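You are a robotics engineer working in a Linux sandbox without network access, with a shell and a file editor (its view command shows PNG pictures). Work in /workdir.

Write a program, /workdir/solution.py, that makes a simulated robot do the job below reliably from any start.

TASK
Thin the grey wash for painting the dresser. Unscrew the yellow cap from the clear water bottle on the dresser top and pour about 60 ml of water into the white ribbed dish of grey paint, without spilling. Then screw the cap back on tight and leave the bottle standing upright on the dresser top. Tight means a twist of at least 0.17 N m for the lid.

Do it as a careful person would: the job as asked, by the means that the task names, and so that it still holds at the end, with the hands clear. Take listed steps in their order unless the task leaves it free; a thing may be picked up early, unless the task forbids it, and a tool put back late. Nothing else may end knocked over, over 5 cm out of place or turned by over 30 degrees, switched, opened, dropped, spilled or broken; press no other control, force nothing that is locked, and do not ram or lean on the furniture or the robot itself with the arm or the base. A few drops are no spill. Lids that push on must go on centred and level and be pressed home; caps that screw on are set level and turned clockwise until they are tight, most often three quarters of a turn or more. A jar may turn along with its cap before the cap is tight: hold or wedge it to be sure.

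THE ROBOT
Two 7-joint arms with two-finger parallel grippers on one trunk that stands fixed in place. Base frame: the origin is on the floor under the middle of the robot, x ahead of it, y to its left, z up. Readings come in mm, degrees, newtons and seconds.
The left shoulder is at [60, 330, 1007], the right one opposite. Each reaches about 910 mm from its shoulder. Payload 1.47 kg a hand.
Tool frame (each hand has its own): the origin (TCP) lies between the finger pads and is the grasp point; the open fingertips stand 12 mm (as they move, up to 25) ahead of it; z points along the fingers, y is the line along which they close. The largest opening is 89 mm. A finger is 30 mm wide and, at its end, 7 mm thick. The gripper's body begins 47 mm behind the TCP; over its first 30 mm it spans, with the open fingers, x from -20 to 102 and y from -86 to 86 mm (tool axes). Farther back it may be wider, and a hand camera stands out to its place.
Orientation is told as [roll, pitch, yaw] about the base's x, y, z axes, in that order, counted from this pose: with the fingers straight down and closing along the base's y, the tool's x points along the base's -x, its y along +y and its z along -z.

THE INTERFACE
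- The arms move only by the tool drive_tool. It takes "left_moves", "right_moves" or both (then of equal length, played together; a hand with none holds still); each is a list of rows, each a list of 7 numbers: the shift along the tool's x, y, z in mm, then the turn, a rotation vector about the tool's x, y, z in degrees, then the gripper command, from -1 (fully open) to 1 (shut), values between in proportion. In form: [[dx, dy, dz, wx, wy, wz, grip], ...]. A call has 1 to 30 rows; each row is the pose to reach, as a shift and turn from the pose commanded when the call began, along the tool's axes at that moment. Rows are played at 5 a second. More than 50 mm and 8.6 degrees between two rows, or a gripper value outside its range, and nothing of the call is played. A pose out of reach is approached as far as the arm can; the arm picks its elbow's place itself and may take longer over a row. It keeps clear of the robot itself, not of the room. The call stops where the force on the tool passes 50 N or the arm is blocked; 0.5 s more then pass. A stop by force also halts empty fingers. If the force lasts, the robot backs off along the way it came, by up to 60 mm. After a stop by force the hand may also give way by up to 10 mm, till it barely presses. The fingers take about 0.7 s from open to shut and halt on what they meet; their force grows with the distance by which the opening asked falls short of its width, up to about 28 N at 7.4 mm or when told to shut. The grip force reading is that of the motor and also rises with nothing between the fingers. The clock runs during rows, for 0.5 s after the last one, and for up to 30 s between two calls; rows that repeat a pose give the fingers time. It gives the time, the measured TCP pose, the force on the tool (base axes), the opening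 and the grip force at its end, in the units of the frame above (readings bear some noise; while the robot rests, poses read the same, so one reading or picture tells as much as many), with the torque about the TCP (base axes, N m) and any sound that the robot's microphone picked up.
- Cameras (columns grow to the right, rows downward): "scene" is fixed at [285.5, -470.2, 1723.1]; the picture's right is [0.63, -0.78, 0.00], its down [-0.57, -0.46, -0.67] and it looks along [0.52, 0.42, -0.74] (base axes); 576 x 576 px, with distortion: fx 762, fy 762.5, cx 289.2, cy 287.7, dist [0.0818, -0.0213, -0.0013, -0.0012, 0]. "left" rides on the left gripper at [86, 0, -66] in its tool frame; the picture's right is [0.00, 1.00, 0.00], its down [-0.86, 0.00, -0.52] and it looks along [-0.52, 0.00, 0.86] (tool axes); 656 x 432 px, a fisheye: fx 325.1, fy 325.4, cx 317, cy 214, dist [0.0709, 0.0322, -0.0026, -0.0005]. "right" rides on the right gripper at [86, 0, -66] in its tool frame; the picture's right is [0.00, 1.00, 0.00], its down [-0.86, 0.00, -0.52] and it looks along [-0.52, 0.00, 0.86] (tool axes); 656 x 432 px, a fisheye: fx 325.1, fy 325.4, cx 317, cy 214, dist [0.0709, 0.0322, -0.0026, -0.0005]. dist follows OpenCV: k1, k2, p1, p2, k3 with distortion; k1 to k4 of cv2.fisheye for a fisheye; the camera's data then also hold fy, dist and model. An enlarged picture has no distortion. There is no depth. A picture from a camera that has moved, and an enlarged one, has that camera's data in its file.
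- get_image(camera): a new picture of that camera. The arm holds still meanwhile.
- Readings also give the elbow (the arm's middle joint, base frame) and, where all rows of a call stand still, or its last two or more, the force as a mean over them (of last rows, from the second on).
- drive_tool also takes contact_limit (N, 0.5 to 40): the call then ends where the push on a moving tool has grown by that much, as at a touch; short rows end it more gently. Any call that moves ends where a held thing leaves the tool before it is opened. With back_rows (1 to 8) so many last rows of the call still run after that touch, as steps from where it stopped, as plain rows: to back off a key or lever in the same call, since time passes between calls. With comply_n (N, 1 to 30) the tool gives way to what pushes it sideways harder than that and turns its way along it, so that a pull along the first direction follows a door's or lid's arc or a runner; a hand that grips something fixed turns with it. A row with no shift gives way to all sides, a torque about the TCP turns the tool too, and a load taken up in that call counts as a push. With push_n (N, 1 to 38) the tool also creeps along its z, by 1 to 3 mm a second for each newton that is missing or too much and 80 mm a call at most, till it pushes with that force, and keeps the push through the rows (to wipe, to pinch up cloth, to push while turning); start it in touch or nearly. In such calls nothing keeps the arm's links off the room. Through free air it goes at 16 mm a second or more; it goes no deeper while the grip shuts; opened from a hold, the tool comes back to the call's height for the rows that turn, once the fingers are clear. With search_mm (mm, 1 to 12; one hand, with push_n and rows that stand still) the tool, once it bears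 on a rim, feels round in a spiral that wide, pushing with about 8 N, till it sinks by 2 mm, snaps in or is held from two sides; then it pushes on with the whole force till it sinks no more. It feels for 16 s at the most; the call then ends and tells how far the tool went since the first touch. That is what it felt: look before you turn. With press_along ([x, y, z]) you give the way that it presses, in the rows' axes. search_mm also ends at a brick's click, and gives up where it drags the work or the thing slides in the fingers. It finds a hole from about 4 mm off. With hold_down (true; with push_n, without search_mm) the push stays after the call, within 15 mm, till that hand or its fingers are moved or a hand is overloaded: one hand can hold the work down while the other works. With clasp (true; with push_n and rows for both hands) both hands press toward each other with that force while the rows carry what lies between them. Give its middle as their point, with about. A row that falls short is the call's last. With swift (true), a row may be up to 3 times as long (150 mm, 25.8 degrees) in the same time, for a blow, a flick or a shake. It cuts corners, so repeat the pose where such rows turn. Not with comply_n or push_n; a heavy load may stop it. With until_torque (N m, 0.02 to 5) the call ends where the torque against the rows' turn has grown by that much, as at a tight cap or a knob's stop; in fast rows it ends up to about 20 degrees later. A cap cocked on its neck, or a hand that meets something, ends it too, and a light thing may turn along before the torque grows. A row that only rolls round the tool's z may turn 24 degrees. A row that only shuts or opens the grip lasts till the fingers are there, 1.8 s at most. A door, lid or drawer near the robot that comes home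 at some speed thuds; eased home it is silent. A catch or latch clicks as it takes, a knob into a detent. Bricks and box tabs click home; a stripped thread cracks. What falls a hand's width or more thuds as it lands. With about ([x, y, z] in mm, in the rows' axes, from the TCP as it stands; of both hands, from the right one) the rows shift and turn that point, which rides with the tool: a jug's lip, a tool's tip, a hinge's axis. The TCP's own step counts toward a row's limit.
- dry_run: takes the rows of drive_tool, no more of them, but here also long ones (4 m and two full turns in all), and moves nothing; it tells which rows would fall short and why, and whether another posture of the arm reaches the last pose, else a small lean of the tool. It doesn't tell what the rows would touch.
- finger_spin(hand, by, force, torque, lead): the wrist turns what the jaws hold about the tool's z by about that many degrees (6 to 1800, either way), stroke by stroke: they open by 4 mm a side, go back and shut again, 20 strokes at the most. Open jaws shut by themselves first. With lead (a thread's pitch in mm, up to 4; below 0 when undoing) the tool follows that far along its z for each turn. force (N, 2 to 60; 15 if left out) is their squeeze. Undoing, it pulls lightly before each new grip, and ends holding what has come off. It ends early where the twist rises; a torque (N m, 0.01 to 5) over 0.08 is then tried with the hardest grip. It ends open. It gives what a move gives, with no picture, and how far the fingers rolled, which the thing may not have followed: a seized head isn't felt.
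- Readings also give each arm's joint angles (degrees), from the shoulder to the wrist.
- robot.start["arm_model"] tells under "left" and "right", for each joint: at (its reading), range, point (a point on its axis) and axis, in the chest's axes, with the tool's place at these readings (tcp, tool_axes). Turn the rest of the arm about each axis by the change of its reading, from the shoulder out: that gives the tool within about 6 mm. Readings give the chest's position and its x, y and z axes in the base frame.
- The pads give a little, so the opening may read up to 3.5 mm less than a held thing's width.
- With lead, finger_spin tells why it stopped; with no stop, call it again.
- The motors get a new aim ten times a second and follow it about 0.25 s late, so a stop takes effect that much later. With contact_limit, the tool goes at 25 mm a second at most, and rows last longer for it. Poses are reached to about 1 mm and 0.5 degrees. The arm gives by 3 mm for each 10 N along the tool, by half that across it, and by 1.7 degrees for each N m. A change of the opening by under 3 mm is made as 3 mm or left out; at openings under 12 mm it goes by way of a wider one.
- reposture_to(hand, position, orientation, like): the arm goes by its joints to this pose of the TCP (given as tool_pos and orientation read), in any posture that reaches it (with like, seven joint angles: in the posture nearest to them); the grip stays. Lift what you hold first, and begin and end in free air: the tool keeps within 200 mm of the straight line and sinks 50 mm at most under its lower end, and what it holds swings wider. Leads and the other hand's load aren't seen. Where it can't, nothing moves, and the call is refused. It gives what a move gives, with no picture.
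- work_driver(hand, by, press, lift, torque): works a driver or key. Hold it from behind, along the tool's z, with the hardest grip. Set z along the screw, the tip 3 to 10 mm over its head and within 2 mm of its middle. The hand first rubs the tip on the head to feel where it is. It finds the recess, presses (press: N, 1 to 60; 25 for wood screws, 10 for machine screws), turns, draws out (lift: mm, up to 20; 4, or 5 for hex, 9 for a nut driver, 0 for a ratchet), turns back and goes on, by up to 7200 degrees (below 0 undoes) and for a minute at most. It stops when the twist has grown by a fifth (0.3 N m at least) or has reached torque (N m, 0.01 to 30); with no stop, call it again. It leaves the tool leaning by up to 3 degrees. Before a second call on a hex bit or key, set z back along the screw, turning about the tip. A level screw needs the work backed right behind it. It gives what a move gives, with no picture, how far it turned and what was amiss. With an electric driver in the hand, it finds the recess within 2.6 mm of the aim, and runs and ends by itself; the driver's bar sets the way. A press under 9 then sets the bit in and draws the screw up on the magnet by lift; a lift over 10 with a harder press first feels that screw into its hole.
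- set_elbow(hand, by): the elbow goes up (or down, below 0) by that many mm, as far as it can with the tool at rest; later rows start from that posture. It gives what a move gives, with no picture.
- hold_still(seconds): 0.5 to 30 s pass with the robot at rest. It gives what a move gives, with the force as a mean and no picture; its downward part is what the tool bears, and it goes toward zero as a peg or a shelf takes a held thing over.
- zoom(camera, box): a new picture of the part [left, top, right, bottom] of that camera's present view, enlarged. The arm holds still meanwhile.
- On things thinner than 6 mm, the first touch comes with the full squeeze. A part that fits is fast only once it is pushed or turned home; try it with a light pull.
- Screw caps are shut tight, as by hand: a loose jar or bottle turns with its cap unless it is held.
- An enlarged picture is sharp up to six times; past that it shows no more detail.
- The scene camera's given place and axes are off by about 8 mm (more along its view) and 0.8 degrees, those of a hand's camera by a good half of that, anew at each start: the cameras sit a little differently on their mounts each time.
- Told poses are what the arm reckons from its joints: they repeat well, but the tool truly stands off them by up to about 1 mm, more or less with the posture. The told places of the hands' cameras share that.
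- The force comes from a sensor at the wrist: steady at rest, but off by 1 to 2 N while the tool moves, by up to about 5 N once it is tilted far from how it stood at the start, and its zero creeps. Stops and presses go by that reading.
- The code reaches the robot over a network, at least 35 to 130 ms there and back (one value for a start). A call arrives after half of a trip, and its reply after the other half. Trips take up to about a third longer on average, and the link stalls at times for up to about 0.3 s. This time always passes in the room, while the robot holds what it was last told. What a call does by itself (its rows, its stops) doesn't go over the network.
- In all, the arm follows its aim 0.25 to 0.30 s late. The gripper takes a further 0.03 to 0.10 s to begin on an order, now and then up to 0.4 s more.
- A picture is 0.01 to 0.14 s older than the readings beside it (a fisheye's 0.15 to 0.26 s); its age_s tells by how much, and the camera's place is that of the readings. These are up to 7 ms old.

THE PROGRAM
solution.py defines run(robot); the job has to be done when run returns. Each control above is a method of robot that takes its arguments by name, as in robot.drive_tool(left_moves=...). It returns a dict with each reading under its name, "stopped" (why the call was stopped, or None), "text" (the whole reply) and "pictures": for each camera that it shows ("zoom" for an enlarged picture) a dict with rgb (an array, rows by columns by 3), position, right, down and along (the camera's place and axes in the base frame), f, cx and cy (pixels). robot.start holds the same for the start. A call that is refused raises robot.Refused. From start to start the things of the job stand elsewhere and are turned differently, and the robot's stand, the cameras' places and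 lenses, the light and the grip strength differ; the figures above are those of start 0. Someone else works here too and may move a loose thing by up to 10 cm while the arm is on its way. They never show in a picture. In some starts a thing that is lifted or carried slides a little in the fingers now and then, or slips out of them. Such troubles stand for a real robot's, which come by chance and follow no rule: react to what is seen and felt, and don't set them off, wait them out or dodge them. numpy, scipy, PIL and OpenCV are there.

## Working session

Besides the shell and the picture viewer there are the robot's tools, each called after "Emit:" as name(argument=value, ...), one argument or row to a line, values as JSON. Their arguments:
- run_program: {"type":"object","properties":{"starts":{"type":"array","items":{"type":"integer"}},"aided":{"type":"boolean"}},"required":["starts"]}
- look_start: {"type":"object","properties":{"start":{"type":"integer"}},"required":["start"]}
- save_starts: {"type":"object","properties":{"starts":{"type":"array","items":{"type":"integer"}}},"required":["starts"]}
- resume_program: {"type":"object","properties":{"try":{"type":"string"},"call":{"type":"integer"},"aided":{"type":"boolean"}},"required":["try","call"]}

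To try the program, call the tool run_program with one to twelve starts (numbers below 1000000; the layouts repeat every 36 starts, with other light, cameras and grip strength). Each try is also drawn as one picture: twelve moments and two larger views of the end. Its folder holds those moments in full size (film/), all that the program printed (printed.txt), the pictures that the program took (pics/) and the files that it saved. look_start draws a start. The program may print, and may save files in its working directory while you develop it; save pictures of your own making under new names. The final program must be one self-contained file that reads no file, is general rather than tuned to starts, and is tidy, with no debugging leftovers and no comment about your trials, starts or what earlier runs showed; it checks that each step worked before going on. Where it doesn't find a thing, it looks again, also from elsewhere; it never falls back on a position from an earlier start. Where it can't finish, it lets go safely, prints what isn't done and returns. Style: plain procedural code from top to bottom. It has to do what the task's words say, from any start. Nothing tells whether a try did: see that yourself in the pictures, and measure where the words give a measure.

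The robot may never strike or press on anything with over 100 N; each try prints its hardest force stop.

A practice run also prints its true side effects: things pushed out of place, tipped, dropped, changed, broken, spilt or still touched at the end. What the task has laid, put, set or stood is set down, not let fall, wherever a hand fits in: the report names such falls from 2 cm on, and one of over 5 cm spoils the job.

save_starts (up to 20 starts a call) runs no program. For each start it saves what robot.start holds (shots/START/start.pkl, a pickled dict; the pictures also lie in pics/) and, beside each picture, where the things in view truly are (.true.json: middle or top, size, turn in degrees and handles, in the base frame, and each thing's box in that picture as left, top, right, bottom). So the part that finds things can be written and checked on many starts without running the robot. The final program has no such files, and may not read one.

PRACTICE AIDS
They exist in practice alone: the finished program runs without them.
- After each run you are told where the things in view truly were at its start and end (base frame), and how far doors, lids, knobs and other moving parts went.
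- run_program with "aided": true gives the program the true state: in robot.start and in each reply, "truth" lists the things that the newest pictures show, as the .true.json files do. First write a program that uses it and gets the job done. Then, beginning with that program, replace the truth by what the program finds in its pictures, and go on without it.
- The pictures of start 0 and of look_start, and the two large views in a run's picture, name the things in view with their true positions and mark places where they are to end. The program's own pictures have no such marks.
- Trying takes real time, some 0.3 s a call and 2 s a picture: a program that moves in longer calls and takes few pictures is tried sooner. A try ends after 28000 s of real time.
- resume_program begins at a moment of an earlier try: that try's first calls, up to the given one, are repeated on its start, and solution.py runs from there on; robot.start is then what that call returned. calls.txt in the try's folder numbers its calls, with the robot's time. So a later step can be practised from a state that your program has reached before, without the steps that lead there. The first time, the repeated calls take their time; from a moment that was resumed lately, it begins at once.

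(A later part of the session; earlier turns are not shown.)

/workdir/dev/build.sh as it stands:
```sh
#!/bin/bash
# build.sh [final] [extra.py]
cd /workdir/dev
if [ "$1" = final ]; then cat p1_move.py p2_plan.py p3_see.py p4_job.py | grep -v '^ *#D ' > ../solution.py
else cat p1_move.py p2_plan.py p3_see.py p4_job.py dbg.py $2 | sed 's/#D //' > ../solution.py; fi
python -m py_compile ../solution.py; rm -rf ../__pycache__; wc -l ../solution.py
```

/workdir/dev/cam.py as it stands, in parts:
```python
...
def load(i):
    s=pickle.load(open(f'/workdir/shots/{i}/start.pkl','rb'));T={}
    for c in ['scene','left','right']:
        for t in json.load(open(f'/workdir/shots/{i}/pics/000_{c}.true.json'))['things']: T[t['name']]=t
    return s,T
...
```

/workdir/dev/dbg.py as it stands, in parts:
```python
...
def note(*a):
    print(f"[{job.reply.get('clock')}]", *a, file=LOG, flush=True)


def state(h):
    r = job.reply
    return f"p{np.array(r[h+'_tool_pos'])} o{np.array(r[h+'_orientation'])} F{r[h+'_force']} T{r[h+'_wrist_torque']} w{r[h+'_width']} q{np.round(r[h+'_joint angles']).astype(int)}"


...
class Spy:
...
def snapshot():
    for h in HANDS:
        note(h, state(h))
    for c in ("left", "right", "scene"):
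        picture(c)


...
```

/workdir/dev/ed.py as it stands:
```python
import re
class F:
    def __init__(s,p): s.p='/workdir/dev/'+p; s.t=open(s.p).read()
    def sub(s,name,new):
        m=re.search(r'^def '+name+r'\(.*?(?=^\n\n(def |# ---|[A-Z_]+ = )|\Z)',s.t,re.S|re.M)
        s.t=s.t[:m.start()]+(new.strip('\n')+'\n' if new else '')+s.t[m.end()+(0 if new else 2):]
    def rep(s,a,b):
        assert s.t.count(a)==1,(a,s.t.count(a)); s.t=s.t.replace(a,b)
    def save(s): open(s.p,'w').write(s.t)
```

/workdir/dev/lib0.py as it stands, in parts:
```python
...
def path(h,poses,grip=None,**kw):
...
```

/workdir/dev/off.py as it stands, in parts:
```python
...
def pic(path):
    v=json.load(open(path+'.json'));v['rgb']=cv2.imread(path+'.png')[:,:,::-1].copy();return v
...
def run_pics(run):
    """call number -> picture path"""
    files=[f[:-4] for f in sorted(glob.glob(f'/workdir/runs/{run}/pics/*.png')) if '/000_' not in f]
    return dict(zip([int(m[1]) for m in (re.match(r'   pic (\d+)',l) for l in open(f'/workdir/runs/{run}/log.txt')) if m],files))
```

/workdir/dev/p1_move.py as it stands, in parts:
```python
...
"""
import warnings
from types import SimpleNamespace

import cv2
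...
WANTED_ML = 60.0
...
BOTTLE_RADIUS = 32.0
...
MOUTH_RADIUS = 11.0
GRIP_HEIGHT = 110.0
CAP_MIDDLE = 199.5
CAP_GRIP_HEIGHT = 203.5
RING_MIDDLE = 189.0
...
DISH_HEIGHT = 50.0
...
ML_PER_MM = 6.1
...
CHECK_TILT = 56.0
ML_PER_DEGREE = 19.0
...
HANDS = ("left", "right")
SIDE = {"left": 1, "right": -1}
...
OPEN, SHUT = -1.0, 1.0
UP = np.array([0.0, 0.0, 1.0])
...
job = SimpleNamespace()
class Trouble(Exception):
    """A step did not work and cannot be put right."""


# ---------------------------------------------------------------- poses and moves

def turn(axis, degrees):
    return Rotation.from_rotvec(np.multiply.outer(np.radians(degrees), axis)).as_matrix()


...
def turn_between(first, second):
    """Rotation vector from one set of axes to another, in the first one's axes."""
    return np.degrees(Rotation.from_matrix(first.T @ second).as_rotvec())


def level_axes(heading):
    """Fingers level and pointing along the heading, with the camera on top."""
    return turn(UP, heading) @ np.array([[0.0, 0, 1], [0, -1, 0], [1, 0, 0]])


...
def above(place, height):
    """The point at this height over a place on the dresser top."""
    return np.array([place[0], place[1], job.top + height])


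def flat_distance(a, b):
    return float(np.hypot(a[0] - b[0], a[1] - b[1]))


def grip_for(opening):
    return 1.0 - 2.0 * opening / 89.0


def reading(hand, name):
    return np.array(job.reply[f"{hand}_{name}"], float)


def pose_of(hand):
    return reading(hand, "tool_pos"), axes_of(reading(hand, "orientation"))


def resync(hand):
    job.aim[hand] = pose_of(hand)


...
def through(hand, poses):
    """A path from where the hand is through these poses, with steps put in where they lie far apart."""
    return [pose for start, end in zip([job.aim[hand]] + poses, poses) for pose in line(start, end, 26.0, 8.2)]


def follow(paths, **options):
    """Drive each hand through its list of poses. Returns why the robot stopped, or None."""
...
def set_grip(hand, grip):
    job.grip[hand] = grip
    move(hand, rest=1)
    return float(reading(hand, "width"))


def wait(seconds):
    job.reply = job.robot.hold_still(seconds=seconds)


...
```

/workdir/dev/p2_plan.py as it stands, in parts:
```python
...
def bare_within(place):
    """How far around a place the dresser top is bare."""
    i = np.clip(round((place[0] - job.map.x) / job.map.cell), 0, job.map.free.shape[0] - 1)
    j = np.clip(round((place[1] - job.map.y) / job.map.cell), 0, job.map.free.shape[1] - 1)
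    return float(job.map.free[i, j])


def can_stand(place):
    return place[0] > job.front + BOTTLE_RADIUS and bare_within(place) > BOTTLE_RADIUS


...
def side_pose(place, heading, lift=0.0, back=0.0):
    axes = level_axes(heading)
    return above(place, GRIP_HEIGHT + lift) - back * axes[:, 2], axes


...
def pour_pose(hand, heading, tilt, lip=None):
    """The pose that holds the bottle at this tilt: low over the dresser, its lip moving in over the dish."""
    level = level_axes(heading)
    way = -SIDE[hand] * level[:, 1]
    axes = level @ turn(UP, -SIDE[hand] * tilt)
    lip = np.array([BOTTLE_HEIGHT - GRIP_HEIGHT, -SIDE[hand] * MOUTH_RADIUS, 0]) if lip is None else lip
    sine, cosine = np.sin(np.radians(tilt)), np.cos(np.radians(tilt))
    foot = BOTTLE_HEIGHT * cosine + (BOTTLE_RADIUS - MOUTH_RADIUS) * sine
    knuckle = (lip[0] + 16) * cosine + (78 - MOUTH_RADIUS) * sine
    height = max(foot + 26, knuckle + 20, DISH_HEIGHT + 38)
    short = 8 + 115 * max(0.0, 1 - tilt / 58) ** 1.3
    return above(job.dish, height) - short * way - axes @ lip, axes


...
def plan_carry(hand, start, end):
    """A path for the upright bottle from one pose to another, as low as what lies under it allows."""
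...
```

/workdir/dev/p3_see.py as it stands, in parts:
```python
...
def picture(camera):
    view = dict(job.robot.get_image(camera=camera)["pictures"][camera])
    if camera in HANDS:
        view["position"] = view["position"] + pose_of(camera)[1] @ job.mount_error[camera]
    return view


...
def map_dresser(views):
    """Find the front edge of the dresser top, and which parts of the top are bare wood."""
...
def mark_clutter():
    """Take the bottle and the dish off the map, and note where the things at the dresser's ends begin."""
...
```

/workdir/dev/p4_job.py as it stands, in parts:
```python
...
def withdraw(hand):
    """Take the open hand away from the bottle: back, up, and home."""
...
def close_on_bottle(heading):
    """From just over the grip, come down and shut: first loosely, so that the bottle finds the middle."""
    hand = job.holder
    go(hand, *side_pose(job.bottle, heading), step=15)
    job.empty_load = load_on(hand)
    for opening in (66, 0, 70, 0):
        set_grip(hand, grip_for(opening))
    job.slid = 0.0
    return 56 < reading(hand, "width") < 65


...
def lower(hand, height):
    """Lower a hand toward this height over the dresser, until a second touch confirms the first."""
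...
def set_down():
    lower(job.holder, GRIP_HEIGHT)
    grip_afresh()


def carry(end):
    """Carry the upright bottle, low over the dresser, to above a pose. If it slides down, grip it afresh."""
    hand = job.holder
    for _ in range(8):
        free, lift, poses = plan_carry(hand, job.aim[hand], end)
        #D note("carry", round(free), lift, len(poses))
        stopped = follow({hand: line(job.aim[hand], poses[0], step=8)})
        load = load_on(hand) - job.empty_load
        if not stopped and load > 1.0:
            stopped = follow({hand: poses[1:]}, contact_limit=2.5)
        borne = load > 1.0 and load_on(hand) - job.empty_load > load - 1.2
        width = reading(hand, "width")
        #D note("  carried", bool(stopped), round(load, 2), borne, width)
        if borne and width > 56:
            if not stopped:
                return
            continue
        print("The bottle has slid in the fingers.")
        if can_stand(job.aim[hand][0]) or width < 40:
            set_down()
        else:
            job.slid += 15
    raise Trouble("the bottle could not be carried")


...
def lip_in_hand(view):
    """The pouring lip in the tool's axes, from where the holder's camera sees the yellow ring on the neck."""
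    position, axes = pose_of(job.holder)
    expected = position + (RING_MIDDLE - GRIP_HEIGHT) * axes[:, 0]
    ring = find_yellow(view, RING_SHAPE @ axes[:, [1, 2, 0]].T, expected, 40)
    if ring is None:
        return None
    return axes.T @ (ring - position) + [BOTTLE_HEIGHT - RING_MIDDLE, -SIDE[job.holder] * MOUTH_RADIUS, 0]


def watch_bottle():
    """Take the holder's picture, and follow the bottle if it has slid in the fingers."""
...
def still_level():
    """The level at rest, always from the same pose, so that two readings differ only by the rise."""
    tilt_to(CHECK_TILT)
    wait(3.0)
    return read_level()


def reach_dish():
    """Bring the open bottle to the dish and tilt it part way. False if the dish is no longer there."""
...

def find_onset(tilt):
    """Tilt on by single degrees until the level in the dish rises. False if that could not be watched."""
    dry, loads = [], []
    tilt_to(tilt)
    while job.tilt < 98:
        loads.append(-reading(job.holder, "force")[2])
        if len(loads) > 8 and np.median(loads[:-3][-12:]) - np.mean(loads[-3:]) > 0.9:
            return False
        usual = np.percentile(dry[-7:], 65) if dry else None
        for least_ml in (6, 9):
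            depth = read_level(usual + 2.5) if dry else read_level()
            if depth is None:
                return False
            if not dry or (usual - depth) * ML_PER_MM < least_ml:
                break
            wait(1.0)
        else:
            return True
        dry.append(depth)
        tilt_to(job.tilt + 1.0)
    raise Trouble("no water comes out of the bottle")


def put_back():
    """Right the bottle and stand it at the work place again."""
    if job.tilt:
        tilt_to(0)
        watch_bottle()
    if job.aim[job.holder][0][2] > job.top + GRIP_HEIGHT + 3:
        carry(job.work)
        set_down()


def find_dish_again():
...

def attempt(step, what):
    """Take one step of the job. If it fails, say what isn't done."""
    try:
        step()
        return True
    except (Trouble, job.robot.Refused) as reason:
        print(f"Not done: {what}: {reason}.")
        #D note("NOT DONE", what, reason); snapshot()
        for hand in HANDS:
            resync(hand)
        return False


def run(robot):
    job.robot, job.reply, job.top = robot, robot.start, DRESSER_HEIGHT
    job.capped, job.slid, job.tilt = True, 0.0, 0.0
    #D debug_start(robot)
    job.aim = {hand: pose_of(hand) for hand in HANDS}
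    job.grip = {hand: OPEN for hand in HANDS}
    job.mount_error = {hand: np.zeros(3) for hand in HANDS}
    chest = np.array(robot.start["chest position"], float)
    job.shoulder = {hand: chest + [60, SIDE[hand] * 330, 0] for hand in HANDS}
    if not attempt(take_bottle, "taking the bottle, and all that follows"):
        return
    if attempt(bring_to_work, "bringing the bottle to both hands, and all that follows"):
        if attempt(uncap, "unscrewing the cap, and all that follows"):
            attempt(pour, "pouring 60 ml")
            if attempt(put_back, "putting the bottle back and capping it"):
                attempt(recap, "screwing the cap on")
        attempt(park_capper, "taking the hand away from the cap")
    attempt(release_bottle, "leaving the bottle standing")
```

```bash
cd /workdir/dev; cat > e7.py <<'EOF'
from ed import F
f=F('p1_move.py')
f.rep('''    """A step did not work and cannot be put right."""
''','''    """A step did not work and cannot be put right."""


class Slipped(Exception):
    """The tilted bottle slid in the fingers, and now stands upright in a fresh grip."""
''')
f.sub('travel','''
def arrived(hand):
    (position, axes), aim = pose_of(hand), job.aim[hand]
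    return np.linalg.norm(position - aim[0]) < 6 and np.linalg.norm(turn_between(axes, aim[1])) < 4


def travel(hand, poses):
    """Follow a path through free air, and check that the hand got to its end."""
    stopped = follow({hand: poses})
    if stopped:
        raise Trouble(f"the {hand} hand was stopped on its way ({stopped})")
    if not arrived(hand):
        raise Trouble(f"the {hand} hand did not reach its place")
''')
f.rep('GRIP_HEIGHT = 110.0\n','GRIP_HEIGHT = 110.0\nSHOULDER_WIDTH = 56.5\n')
f.save()
f=F('p2_plan.py')
f.rep('''    height = max(foot + 26, knuckle + 20, DISH_HEIGHT + 38)
''','''    bare = min(bare_within(job.dish - distance * way[:2]) for distance in (135, 160, 190)) > BOTTLE_RADIUS + 8
    height = max(foot + (14 if bare else 26), knuckle + 20, DISH_HEIGHT + 38)
''')
f.save()
f=F('p4_job.py')
f.rep('''    expected = position + (RING_MIDDLE - GRIP_HEIGHT) * axes[:, 0]
''','''    expected = position + (RING_MIDDLE - GRIP_HEIGHT - job.slid) * axes[:, 0]
''')
f.sub('tilt_to','''
def stand_bottle_up():
    """Rock a bottle that has slid far back onto its foot, without lifting it, and grip it afresh."""
    hand = job.holder
    print("The bottle has slid in the fingers.")
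    width = reading(hand, "width")
    if width < 20:
        raise Trouble("the bottle has fallen out of the fingers")
    if width < SHOULDER_WIDTH:
        job.slid = 32 + 1.55 * (SHOULDER_WIDTH - width)
    watch_bottle()
    position, axes, level = pose_of(hand)[0], job.aim[hand][1], level_axes(job.plan.pour)
    length = np.hypot(GRIP_HEIGHT + job.slid + 2, BOTTLE_RADIUS)
    leans = np.linspace(np.arccos(min(1.0, (position[2] - job.top) / length)), -np.arcsin(BOTTLE_RADIUS / length), 16)
    backs = np.minimum(length * (np.sin(leans[0]) - np.sin(leans)), 105)
    poses = [(above(position + SIDE[hand] * back * level[:, 1], max(position[2] - job.top, length * np.cos(lean))),
              axes @ turn(turn_between(axes, level), share))
             for back, lean, share in zip(backs, leans, np.linspace(0, 1, 16))]
    #D note("standing up", width, job.slid, job.lip, np.degrees(leans[0]), state(hand))
    follow({hand: through(hand, poses[1:])})
    #D note("stood up", state(hand), job.aim[hand][0]); picture("scene")
    job.tilt = 0.0
    if not can_stand(job.aim[hand][0]):
        carry(job.work)
    set_down()


def tilt_to(tilt, rate=4.0):
    """Turn the bottle to a tilt, by this many degrees a row, and check that it is still well held."""
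    hand = job.holder
    if job.slid < 24:
        angles = np.linspace(job.tilt, tilt, int(max(1, np.ceil(abs(tilt - job.tilt) / rate))) + 1)[1:]
        job.tilt = tilt
        stopped = follow({hand: through(hand, [pour_pose(hand, job.plan.pour, angle, job.lip) for angle in angles])})
        if not stopped and arrived(hand) and reading(hand, "width") > SHOULDER_WIDTH:
            return
    stand_bottle_up()
    if tilt:
        raise Slipped
''')
f.rep('if borne and width > 56:','if borne and width > SHOULDER_WIDTH:')
f.rep('return 56 < reading(hand, "width") < 65','return SHOULDER_WIDTH < reading(hand, "width") < 65')
f.rep('free, lift, poses = plan_carry(hand, job.aim[hand], end)\n        #D note("carry", round(free), lift, len(poses))','poses = plan_carry(hand, job.aim[hand], end)[2]\n        #D note("carry", round(poses[0][0][2] - job.top - GRIP_HEIGHT), len(poses))')
f.sub('pour','''
def add_dose(poured):
    """Tilt until water runs, or by as much more as lets the next dose out; then tilt back."""
    if poured > 6:
        tilt_to(job.flow_tilt - 4)
        job.flow_tilt += min(WANTED_ML - poured, 28) / ML_PER_DEGREE
        tilt_to(job.flow_tilt, rate=1.0)
        wait(5.0)
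    elif job.searches == 4:
        raise Trouble("the level in the dish does not show any water")
    else:
        job.searches += 1
        if find_onset():
            wait(2.5)
    tilt_to(max(CHECK_TILT, job.tilt - 14), rate=7.0)


def pour():
    """Pour in doses: each runs until it dies down, and the rise of the wash at rest sets the next."""
    before, job.flow_tilt, job.searches = None, CHECK_TILT + 13, 0
    for _ in range(14):
        with suppress(Slipped):
            depth = still_level() if job.tilt or reach_dish() else None
            if depth is None:
                find_dish_again()
                continue
            before = depth if before is None else before
            poured = (before - depth) * ML_PER_MM
            #D note("POURED", round(poured, 1), "at", round(job.flow_tilt, 2))
            if poured > WANTED_ML + 15:
                raise Trouble(f"too much ran out, about {poured:.0f} ml")
            if poured > WANTED_ML - 2.5:
                print(f"Poured about {poured:.0f} ml.")
                return
            add_dose(poured)
    raise Trouble("the dish did not fill")
''')
f.rep('def find_onset(tilt):','def find_onset():')
f.rep('''    tilt_to(tilt)
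    while job.tilt < 98:
''','''    tilt_to(job.flow_tilt - 3)
    while job.tilt < 98:
        job.flow_tilt = job.tilt
''')
f.rep('''        if job.tilt:
            tilt_to(0)
        if job.aim[hand][0][2] > job.top + GRIP_HEIGHT + 3:
            lower(hand, GRIP_HEIGHT)''','''        if job.tilt and reading(hand, "width") > 20:
            tilt_to(0)
        if not job.tilt and job.aim[hand][0][2] > job.top + GRIP_HEIGHT + 3:
            lower(hand, GRIP_HEIGHT)''')
f.save()
f=F('p1_move.py')
f.rep('import warnings\n','import warnings\nfrom contextlib import suppress\n')
f.save()
EOF
python e7.py; cat off.py; cat x2.py | head -30
```

```text
import sys,pickle,json,glob
from cam import load,look
src=''.join(open(f'/workdir/dev/{p}.py').read() for p in ['p1_move','p2_plan','p3_see','p4_job'] if glob.glob(f'/workdir/dev/{p}.py'))
exec(src.replace('#D job.','job.'))
np.set_printoptions(precision=1,suppress=True,linewidth=200)
job.top=863.;job.slid=0
def pic(path):
    v=json.load(open(path+'.json'));v['rgb']=cv2.imread(path+'.png')[:,:,::-1].copy();return v
def show(ims,name='v',g=0.7):
    W=max(i.shape[1] for i in ims);out=[]
    for i in ims:
        i=np.nan_to_num(i)
        if i.ndim==2:i=np.dstack([i]*3)
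        out.append(np.pad((255*np.clip(i/255.,0,1)**g).astype(np.uint8),((0,3),(0,W-i.shape[1]),(0,0))))
    cv2.imwrite(f'/workdir/pics/{name}.png',np.vstack(out)[:,:,::-1])
import re,os
def pour_pics(run):
    """(tilt, clock, path, rim) of the pour pictures in a run's log"""
    out=[];last=None;files=[f[:-4] for f in sorted(glob.glob(f'/workdir/runs/{run}/pics/*.png')) if '/000_' not in f]
    for l in open(f'/workdir/runs/{run}/log.txt'):
        m=re.match(r'   pic (\d+) (\w+)',l)
        if m: last=files.pop(0)
        m=re.match(r'\[([\d.]+)\] T ([\d.]+) .*\[(.*)\]',l)
        if m: rim=np.array(m[3].split(),float);out.append((float(m[2]),float(m[1]),last,rim))
        m=re.match(r'\[([\d.]+)\] end',l)
        if m: out.append((0,float(m[1]),last,rim))
    return out
def run_pics(run):
    """call number -> picture path"""
    files=[f[:-4] for f in sorted(glob.glob(f'/workdir/runs/{run}/pics/*.png')) if '/000_' not in f]
    return dict(zip([int(m[1]) for m in (re.match(r'   pic (\d+)',l) for l in open(f'/workdir/runs/{run}/log.txt')) if m],files))


def boot(robot, holder, bottle, tight):
    job.robot, job.reply, job.top = Spy(robot), robot.start, DRESSER_HEIGHT
    job.capped, job.slid, job.tilt = False, 0.0, 0.0
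    job.reply = robot.hold_still(seconds=0.5)
    job.aim = {hand: pose_of(hand) for hand in HANDS}
    job.grip = {hand: SHUT for hand in HANDS}
    job.shoulder = {hand: np.array([60, SIDE[hand] * 330, 1007.]) for hand in HANDS}
    job.holder, job.capper, job.bottle, job.tight_height = holder, OTHER[holder], np.array(bottle), tight


def lid():
    t = {x["name"]: x for x in job.robot.get_image(camera=job.capper).get("truth") or []}
    return [(t[n]["centre"], t[n]["tilt"]) for n in ("lid", "water bottle") if n in t]


def run(robot):
    boot(robot, "right", [576.8, 197.3], 1066.6)
    hand = job.capper
    set_grip(hand, SHUT); wait(1)
    t0 = reading(hand, "wrist_torque")[2]; y0 = reading(hand, "orientation")[2]
    out = []
    for k in range(22):
        roll(hand, -1.0 if k < 10 else -2.0); 
        out.append((round(reading(hand, "orientation")[2] - y0, 1), round(reading(hand, "wrist_torque")[2] - t0, 2)))
    note("undo", t0, [(float(a), float(b)) for a, b in out])
    out = []
    for k in range(26):
        roll(hand, 2.0)
```

```bash
cd /workdir/dev; cat >> dbg.py <<'EOF'


def _keep(name):
    inner = globals()[name]

    def outer():
        import pickle
        pickle.dump({k: v for k, v in vars(job).items() if k not in ("robot", "reply")}, open(f"{name}_{job.robot.n}.pkl", "wb"))
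        return inner()
    globals()[name] = outer


for _name in ("bring_to_work", "pour", "recap"):
    _keep(_name)


def restore(robot, path):
    import glob, pickle
    vars(job).update(pickle.load(open(glob.glob("/workdir/runs/" + path + "*.pkl")[0], "rb")))
    job.robot, job.reply = Spy(robot), robot.start
    wait(0.5)
EOF
cat > mk66.py <<'EOF'
exec(open('off.py').read())
P=run_pics('021_start66');ks=sorted(P)
print([(k,os.path.basename(P[k])) for k in ks[:30]])
views=[pic(P[k]) for k in ks[:2]]
map_dresser(views)
job.bottle=np.array([550.6,165.4]);job.dish=np.array([836.5,-213.7])
mark_clutter()
job.shoulder={h:np.array([60,SIDE[h]*330,1007.]) for h in HANDS}
job.holder,job.capper='right','left'
job.plan=SimpleNamespace(grasp=70,pour=30,place=job.bottle,heading=70)
job.work=side_pose(job.bottle,70)
job.mount_error={'left':np.zeros(3),'right':np.array([-1.1,-.1,-8.])}
job.capped=False;job.tilt=45.;job.tight_top=863+231.7;job.cap_seen=-5.5;job.neck=np.array([552,167.9])
job.dish_seen={'left':np.array([839.2,-225.9]),'scene':np.array([848.4,-239.])}
job.grip={'left':1.,'right':1.};job.empty_load=0.
job.lip=job.seated_lip=np.array([93.,11,2.8])
print(job.front,can_stand([722,-15]),[bare_within(job.dish+d*np.array([-.5,.866])) for d in (135,160,190)])
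pickle.dump(vars(job),open('/workdir/runs/021_start66/st.pkl','wb'))
EOF
python mk66.py
cat > x3.py <<'EOF'


def run(robot):
    restore(robot, "021_start66/st")
    job.aim = {h: pose_of(h) for h in HANDS}
    job.aim["right"] = (job.aim["right"][0] - 4.7 * UP, job.aim["right"][1])
    snapshot()
    attempt(stand_bottle_up, "standing")
    attempt(pour, "pouring 60 ml")
    if attempt(put_back, "putting the bottle back and capping it"):
        attempt(recap, "screwing the cap on")
    attempt(park_capper, "taking the hand away from the cap")
    attempt(release_bottle, "leaving the bottle standing")
EOF
./build.sh dbg x3.py
```

```text
[(2, '002_left'), (3, '003_right'), (4, '004_scene'), (8, '009_right'), (12, '013_right'), (16, '018_right'), (19, '021_right'), (22, '025_right'), (24, '027_right'), (28, '032_right'), (35, '040_left'), (39, '045_left'), (43, '050_left'), (61, '072_left'), (63, '075_left'), (64, '076_right'), (74, '088_right'), (87, '103_right'), (88, '104_left'), (89, '105_scene'), (91, '107_left'), (92, '108_right'), (93, '109_scene'), (95, '111_left'), (96, '112_right'), (97, '113_scene'), (111, '129_right')]
460.0 True [163.21764610482532, 184.91078930121952, 215.25798475317936]
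1567 ../solution.py
```

Emit:
resume_program(
  try="021_start66",
  call=90,
  aided=true,
)

```text
start 66: the program ran to its end; ended at 342 s after 159 calls; force stops 0; side effects: none; picture: runs/022_start66/film.png
truly, at the start (base frame, mm): water bottle middle [552.0, 166.0, 964.0], turned -160.0 degrees; paint dish middle [840.0, -208.0, 888.0], turned -110.0 degrees; lid middle [552.0, 166.0, 1063.0], turned -160.0 degrees
truly, at the end (base frame, mm): water bottle middle [550.0, 170.0, 964.0], turned -155.0 degrees; paint dish middle [840.0, -208.0, 888.0], turned -110.0 degrees; lid middle [550.0, 170.0, 1063.0], turned -159.0 degrees
truly, parts that move: long drawer slides from 0 (shut) to 300 (open) mm: 0 at the start, 0 to 0 on the way, 0 at the end; keepsake box lid turns from 0 (shut) to 100 (open) degrees: -0 at the start, -0 to -0 on the way, -0 at the end
The bottle has slid in the fingers.
Poured about 64 ml.
The cap is on and tight.
```

```bash
cd /workdir/dev; python lg.py 022; grep -h "standing up\|stood up\|pic" ../runs/022_start66/log.txt | head -12 | cut -c1-250
```

```text
== 022_start66
[133.4]   first grip [-42.5   3.8   0.4 -11. ]
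[134.4] left p[ 605.7  210.1 1116. ] o[  -0.5   -0.2 -120.9] F[0.0, -0.1, 0.2] T[0.04, -0.01, 0.0] w30.7 q[13 20 -1 67  0 94 71]
[134.4] right p[ 786.  -135.8  994. ] o[-90.5  45.5 119.6] F[3.4, -3.7, 2.8] T[-0.07, -0.5, 0.07] w55.7 q[   3   32    9   99  151   43 -119]
[134.4] SLID [-36.6 -15.    1.3]
[134.4] standing up 55.7 36.61 [56.4 -4.   4.1] 30.48 w55.7
[134.4]   TRUE SLIDE 6 drive_tool water bottle [-42.5   3.8   0.4 -11. ] -> [-53.5   4.1  -0.5 -38. ] w 48.3 z 157
[138.4] stood up w48.3 [ 733.5  -44.9 1011.6]
[138.4]   TRUE SLIDE 8 drive_tool water bottle [-53.5   4.1  -0.5 -38. ] -> [-53.7   3.9  -1.1   7. ] w 48.3 z 157
[139.7] down at 46.70 48.3
[164.9]   TRUE SLIDE 35 drive_tool water bottle [-8.2  0.1  3.3  0. ] -> [-11.3  -0.    2.2   0. ] w 58.9 z 101
    56.0:30.8s
[171.3] SLID [-2.6  0.1 -2.2]
    66.0:30.2s 67.0:30.5s .. 83.0:29.1 84.0:28.8 84.0:27.3 56.0:25.3s
[202.4] POURED 33.5 at 84.0
    56.0:20.3s
[218.2] POURED 63.9 at 85.39
[224.0]   TRUE SLIDE 97 drive_tool water bottle [-11.3  -0.    2.2   0. ] -> [-16.2   0.4   1.8   2. ] w 58.9 z 127
[241.0] down at 7.89 58.9
[242.2] down at 7.89 58.9
[277.1] cap slide 0.74 touch [-0.4 -0.1 -1.5] [ 0.4 -0.4  0.2]
[318.8] spun 720 -0.09 w46.1 254.0 | strokes: 3 | tight
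[326.1] cap top 231.7
   pic 2 left water b [773.0, -112.0, 961.0] t34 lid [606.0, 211.0, 1114.0] t1 paint d [840.0, -208.0, 888.0] t0
   pic 3 right water b [773.0, -112.0, 961.0] t34 lid [606.0, 211.0, 1114.0] t1 paint d [840.0, -208.0, 888.0] t0
   pic 4 scene water b [773.0, -112.0, 961.0] t34 lid [606.0, 211.0, 1114.0] t1 paint d [840.0, -208.0, 888.0] t0
   pic 5 right water b [773.0, -112.0, 961.0] t34 lid [606.0, 211.0, 1114.0] t1 paint d [840.0, -208.0, 888.0] t0
[134.4] standing up 55.7 36.61513625221795 [56.4 -4.   4.1] 30.489555412417445 p[ 786.  -135.8  994. ] o[-90.5  45.5 119.6] F[3.4, -3.7, 2.8] T[-0.07, -0.5, 0.07] w55.7 q[   3   32    9   99  151   43 -119]
[138.4] stood up p[ 731.7  -41.  1019.6] o[-95.8  89.1 114.2] F[0.2, 0.5, 4.8] T[0.35, -0.25, 0.06] w48.3 q[  18   25    4  104  167   40 -171] [ 733.5  -44.9 1011.6]
   pic 7 scene water b [733.0, -44.0, 966.0] t7 lid [605.0, 211.0, 1114.0] t1 paint d [840.0, -208.0, 888.0] t0
   pic 13 right water b [736.0, -56.0, 964.0] t0 lid [606.0, 211.0, 1114.0] t1 paint d [840.0, -208.0, 888.0] t0
   pic 23 left water b [736.0, -55.0, 965.0] t0 lid [606.0, 211.0, 1114.0] t1 paint d [840.0, -208.0, 888.0] t0
   pic 24 scene water b [736.0, -55.0, 965.0] t0 lid [605.0, 211.0, 1114.0] t1 paint d [840.0, -208.0, 888.0] t0
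   pic 25 right water b [736.0, -55.0, 965.0] t0 lid [605.0, 211.0, 1114.0] t1 paint d [840.0, -208.0, 888.0] t0
   pic 30 right water b [772.0, -98.0, 978.0] t0 lid [606.0, 211.0, 1114.0] t1 paint d [840.0, -208.0, 888.0] t0
```

```bash
cd /workdir/dev; python - <<'EOF'
from ed import F
f=F('p4_job.py')
f.rep('job.flow_tilt += min(WANTED_ML - poured, 28) / ML_PER_DEGREE','job.flow_tilt += min(0.9 * (WANTED_ML - poured), 22) / ML_PER_DEGREE')
f.rep('''    if not attempt(take_bottle, "taking the bottle, and all that follows"):
        return
''','''    if not attempt(take_bottle, "taking the bottle, and all that follows"):
        attempt(back_off, "taking the hand away from the bottle")
        return
''')
f.rep('''def attempt(step, what):''','''def back_off():
    for hand in HANDS:
        if job.aim[hand][1][2, 2] > -0.5:
            set_grip(hand, OPEN)
            withdraw(hand)


def attempt(step, what):''')
f.save()
EOF
cat > x4.py <<'EOF'


import random
rnd = random.Random()
INJ = SimpleNamespace(bottle=True, dish=rnd.choice(["work", "pour", "carry", "tilt"]), slip=rnd.uniform(8, 54))


def _offset(place, other, least):
    while True:
        a = rnd.uniform(0, 6.28); d = rnd.uniform(50, 100) * np.array([np.cos(a), np.sin(a)])
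        p = place + d
        if job.front + 55 < p[0] < job.front + 380 and flat_distance(p, other) > least and bare_within(p) > 30:
            return d


def fake_dish(when):
    if INJ.dish == when:
        INJ.dish = None
        d = _offset(job.dish, job.bottle, 130)
        note("INJECT dish", when, d)
        job.dish = job.dish + d
        job.dish_seen = {k: v + d for k, v in job.dish_seen.items()}
        return True


_survey = survey
def survey():
    _survey()
    if INJ.bottle:
        INJ.bottle = False
        d = _offset(job.bottle, job.dish, 130)
        note("INJECT bottle", d)
        job.bottle = job.bottle + d
    elif not hasattr(INJ, "faked"):
        INJ.faked = True
        # the dish is believed elsewhere until the chosen moment
        INJ.shift = _offset(job.dish, job.bottle, 130)
        note("INJECT dish", INJ.dish, INJ.shift)
        job.dish = job.dish + INJ.shift
        job.dish_seen = {k: v + INJ.shift for k, v in job.dish_seen.items()}
        mark_clutter()
        INJ.blind = ["work", "pour", "carry", "tilt"].index(INJ.dish)


_moved = dish_has_moved
def dish_has_moved():
    if getattr(INJ, "blind", 0) > 0:
        INJ.blind -= 1
        return False
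    return _moved()


_follow = follow
def follow(paths, **options):
    hand = getattr(job, "holder", None)
    if INJ.slip and hand in paths and job.grip[hand] == SHUT and not options and getattr(job, "rim", None) is None and not getattr(INJ, "blind", 0):
        tilts = [np.degrees(np.arccos(min(1, a[2, 0]))) for p, a in paths[hand]]
        if tilts[-1] > tilts[0] + 10 and job.aim[hand][1][2, 0] > 0.99:
            k = int(np.argmin(abs(np.array(tilts) - min(INJ.slip, 36))))
            note("INJECT slip at", tilts[k])
            INJ.slip = None
            position, axes = job.aim[hand]
            rows = [[*(axes.T @ (p - position)).tolist(), *turn_between(axes, a).tolist(), grip_for(63) if k - 1 <= i <= k + 1 else 1.0] for i, (p, a) in enumerate(paths[hand])]
            job.reply = job.robot.drive_tool(**{hand + "_moves": rows})
            job.aim[hand] = paths[hand][-1]
            if job.reply["stopped"]:
                resync(hand)
            return job.reply["stopped"]
    return _follow(paths, **options)
EOF
./build.sh dbg x4.py
```

```text
1631 ../solution.py
```

Emit:
run_program(
  starts=[72,73,74,75,76,77,78,79],
  aided=true,
)

```text
start 72: the program ran to its end; ended at 324 s after 240 calls; force stops 0; side effects: none; picture: runs/023_start72/film.png
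truly, at the start (base frame, mm): water bottle middle [652.0, -143.0, 964.0], turned -75.0 degrees; paint dish middle [829.0, -141.0, 888.0], turned -178.0 degrees; lid middle [652.0, -143.0, 1063.0], turned -75.0 degrees
truly, at the end (base frame, mm): water bottle middle [643.0, -213.0, 964.0], turned -85.0 degrees; paint dish middle [829.0, -141.0, 888.0], turned -178.0 degrees; lid middle [643.0, -213.0, 1063.0], turned -81.0 degrees
truly, parts that move: long drawer slides from 0 (shut) to 300 (open) mm: 0 at the start, 0 to 0 on the way, 0 at the end; keepsake box lid turns from 0 (shut) to 100 (open) degrees: -0 at the start, -0 to -0 on the way, -0 at the end
The bottle is not where it was; looking again.
The dish is not where it was; looking again.
The bottle has slid in the fingers.
Poured about 64 ml.
The cap is on and tight.

start 73: the program ran to its end; ended at 321 s after 242 calls; force stops 0; side effects: none; picture: runs/023_start73/film.png
truly, at the start (base frame, mm): water bottle middle [821.0, -13.0, 964.0], turned 99.0 degrees; paint dish middle [644.0, 18.0, 888.0], turned 49.0 degrees
truly, at the end (base frame, mm): water bottle middle [594.0, -94.0, 964.0], turned 76.0 degrees; paint dish middle [644.0, 18.0, 888.0], turned 49.0 degrees; lid middle [594.0, -94.0, 1063.0], turned 80.0 degrees
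truly, parts that move: keepsake box lid turns from 0 (shut) to 100 (open) degrees: -0 at the start, -0 to -0 on the way, -0 at the end; long drawer slides from 0 (shut) to 300 (open) mm: 0 at the start, 0 to 0 on the way, 0 at the end
The bottle is not where it was; looking again.
The dish is not where it was; looking again.
Poured about 66 ml.
The cap is on and tight.

start 74: the program ran to its end; ended at 347 s after 257 calls; force stops 0; side effects: none; picture: runs/023_start74/film.png
truly, at the start (base frame, mm): water bottle middle [593.0, 273.0, 964.0], turned 79.0 degrees; paint dish middle [883.0, 175.0, 888.0], turned 154.0 degrees; lid middle [593.0, 273.0, 1063.0], turned 79.0 degrees
truly, at the end (base frame, mm): water bottle middle [676.0, 280.0, 965.0], turned 66.0 degrees; paint dish middle [883.0, 175.0, 888.0], turned 154.0 degrees; lid middle [548.0, 360.0, 869.0], turned -150.0 degrees; paint brush middle [660.0, -63.0, 871.0], turned -90.0 degrees
truly, parts that move: long drawer slides from 0 (shut) to 300 (open) mm: 0 at the start, 0 to 0 on the way, 0 at the end
The bottle is not where it was; looking again.
The bottle has slid in the fingers.
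The bottle has slid in the fingers.
The bottle has slid in the fingers.
The bottle has slid in the fingers.
The bottle has slid in the fingers.
Not done: pouring 60 ml: the bottle no longer stands between the fingers.
The bottle has slid in the fingers.
Not done: putting the bottle back and capping it: the bottle no longer stands between the fingers.
Not done: leaving the bottle standing: it is not to be seen upright where it was left.

start 75: the program ran to its end; ended at 225 s after 157 calls; force stops 0; side effects: none; picture: runs/023_start75/film.png
truly, at the start (base frame, mm): water bottle middle [713.0, -70.0, 964.0], turned 89.0 degrees; paint dish middle [703.0, -217.0, 888.0], turned -6.0 degrees; lid middle [713.0, -70.0, 1063.0], turned 89.0 degrees
truly, at the end (base frame, mm): water bottle middle [590.0, -285.0, 965.0], turned 78.0 degrees; paint dish middle [703.0, -217.0, 888.0], turned -6.0 degrees; paint brush middle [509.0, -350.0, 871.0], turned -90.0 degrees
truly, parts that move: long drawer slides from 0 (shut) to 300 (open) mm: 0 at the start, 0 to 0 on the way, 0 at the end; keepsake box lid turns from 0 (shut) to 100 (open) degrees: -0 at the start, -0 to -0 on the way, -0 at the end; kettle switch turns from 0 (shut) to 14 (open) degrees: 0 at the start, 0 to 0 on the way, 0 at the end; kettle lid turns from 0 (shut) to 82 (open) degrees: -0 at the start, -0 to -0 on the way, -0 at the end; right small drawer slides from 0 (shut) to 300 (open) mm: 0 at the start, 0 to 0 on the way, 0 at the end
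The bottle is not where it was; looking again.
The dish is not where it was; looking again.
The bottle has slid in the fingers.
Not done: pouring 60 ml: the bottle no longer stands between the fingers.
The bottle has slid in the fingers.
Not done: putting the bottle back and capping it: the bottle no longer stands between the fingers.
Not done: leaving the bottle standing: it is not to be seen upright where it was left.

start 76: the program ran to its end; ended at 156 s after 112 calls; force stops 0; side effects: water tipped; spilled 148 ml or g; something was spilt; picture: runs/023_start76/film.png
truly, at the start (base frame, mm): water bottle middle [554.0, 110.0, 964.0], turned -138.0 degrees; paint dish middle [582.0, -20.0, 888.0], turned -28.0 degrees; lid middle [554.0, 110.0, 1063.0], turned -138.0 degrees
truly, at the end (base frame, mm): water bottle middle [200.0, -53.0, 77.0], turned -4.0 degrees; paint dish middle [582.0, -20.0, 888.0], turned -28.0 degrees; lid middle [633.0, 237.0, 869.0], turned 4.0 degrees; paint brush middle [625.0, -300.0, 871.0], turned -90.0 degrees
truly, parts that move: long drawer slides from 0 (shut) to 300 (open) mm: 0 at the start, 0 to 0 on the way, 0 at the end; left small drawer slides from 0 (shut) to 300 (open) mm: 0 at the start, 0 to 0 on the way, 0 at the end
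The bottle is not where it was; looking again.
The dish is not where it was; looking again.
The bottle has slid in the fingers.
Not done: pouring 60 ml: the bottle has fallen out of the fingers.
The bottle has slid in the fingers.
Not done: putting the bottle back and capping it: the bottle has fallen out of the fingers.
Not done: leaving the bottle standing: it is not to be seen upright where it was left.

start 77: the program ran to its end; ended at 181 s after 133 calls; force stops 0; side effects: water tipped; spilled 160 ml or g; something was spilt; picture: runs/023_start77/film.png
truly, at the start (base frame, mm): water bottle middle [689.0, -61.0, 964.0], turned -55.0 degrees; paint dish middle [548.0, -13.0, 888.0], turned 14.0 degrees; lid middle [689.0, -61.0, 1063.0], turned -55.0 degrees
truly, at the end (base frame, mm): water bottle middle [345.0, -132.0, 31.0], turned 80.0 degrees; paint dish middle [548.0, -13.0, 888.0], turned 14.0 degrees; lid middle [501.0, -277.0, 869.0], turned 56.0 degrees; paint brush middle [610.0, -260.0, 871.0], turned -90.0 degrees
truly, parts that move: long drawer slides from 0 (shut) to 300 (open) mm: 0 at the start, 0 to 0 on the way, 0 at the end; keepsake box lid turns from 0 (shut) to 100 (open) degrees: -0 at the start, -0 to -0 on the way, -0 at the end
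The bottle is not where it was; looking again.
The dish is not where it was; looking again.
The bottle has slid in the fingers.
Not done: pouring 60 ml: the bottle has fallen out of the fingers.
The bottle has slid in the fingers.
Not done: putting the bottle back and capping it: the bottle has fallen out of the fingers.
Not done: leaving the bottle standing: it is not to be seen upright where it was left.

start 78: the program ran to its end; ended at 197 s after 123 calls; force stops 0; side effects: water tipped; spilled 148 ml or g; something was spilt; picture: runs/023_start78/film.png
truly, at the start (base frame, mm): water bottle middle [588.0, 388.0, 964.0], turned -88.0 degrees; paint dish middle [538.0, 151.0, 888.0], turned 38.0 degrees; lid middle [588.0, 388.0, 1063.0], turned -88.0 degrees; dinner candle middle [743.0, 616.0, 1089.0], turned -90.0 degrees; dinner candle middle [790.0, 484.0, 1089.0], turned -90.0 degrees; wooden candle block middle [767.0, 550.0, 948.0], turned -71.0 degrees
truly, at the end (base frame, mm): water bottle middle [182.0, -59.0, 77.0], turned 179.0 degrees; paint dish middle [538.0, 151.0, 888.0], turned 38.0 degrees; lid middle [535.0, -148.0, 869.0], turned 9.0 degrees; paint brush middle [610.0, -122.0, 871.0], turned -90.0 degrees; long drawer middle [642.0, 0.0, 692.0], slid to 0.0 (shut 0.0, open 300.0)
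truly, parts that move: lamp knob turns from 0 (shut) to 90 (open) degrees: 0 at the start, 0 to 0 on the way, 0 at the end; left small drawer slides from 0 (shut) to 300 (open) mm: 0 at the start, 0 to 0 on the way, 0 at the end; long drawer slides from 0 (shut) to 300 (open) mm: 0 at the start, 0 to 0 on the way, 0 at the end; keepsake box lid turns from 0 (shut) to 100 (open) degrees: -0 at the start, -0 to -0 on the way, -0 at the end
The bottle is not where it was; looking again.
The bottle has slid in the fingers.
Not done: pouring 60 ml: the bottle has fallen out of the fingers.
The bottle has slid in the fingers.
Not done: putting the bottle back and capping it: the bottle has fallen out of the fingers.
Not done: leaving the bottle standing: the left hand did not reach its place.

start 79: the program ran to its end; ended at 400 s after 290 calls; force stops 0; side effects: none; picture: runs/023_start79/film.png
truly, at the start (base frame, mm): water bottle middle [504.0, 386.0, 964.0], turned 177.0 degrees; paint dish middle [722.0, 16.0, 888.0], turned 69.0 degrees; lid middle [504.0, 386.0, 1063.0], turned 177.0 degrees; dinner candle middle [740.0, 534.0, 1089.0], turned -90.0 degrees; paint brush middle [560.0, -125.0, 871.0], turned -90.0 degrees; dinner candle middle [693.0, 666.0, 1089.0], turned -90.0 degrees
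truly, at the end (base frame, mm): water bottle middle [582.0, 52.0, 964.0], turned 175.0 degrees; paint dish middle [722.0, 16.0, 888.0], turned 69.0 degrees; lid middle [582.0, 52.0, 1063.0], turned -176.0 degrees; paint brush middle [559.0, -145.0, 871.0], turned -75.0 degrees
truly, parts that move: long drawer slides from 0 (shut) to 300 (open) mm: 0 at the start, 0 to 0 on the way, 0 at the end; left small drawer slides from 0 (shut) to 300 (open) mm: 0 at the start, 0 to 0 on the way, 0 at the end; keepsake box lid turns from 0 (shut) to 100 (open) degrees: -0 at the start, -0 to -0 on the way, -0 at the end
The bottle is not where it was; looking again.
The dish is not where it was; looking again.
The bottle has slid in the fingers.
The bottle has slid in the fingers.
Poured about 68 ml.
The cap is on and tight.
```

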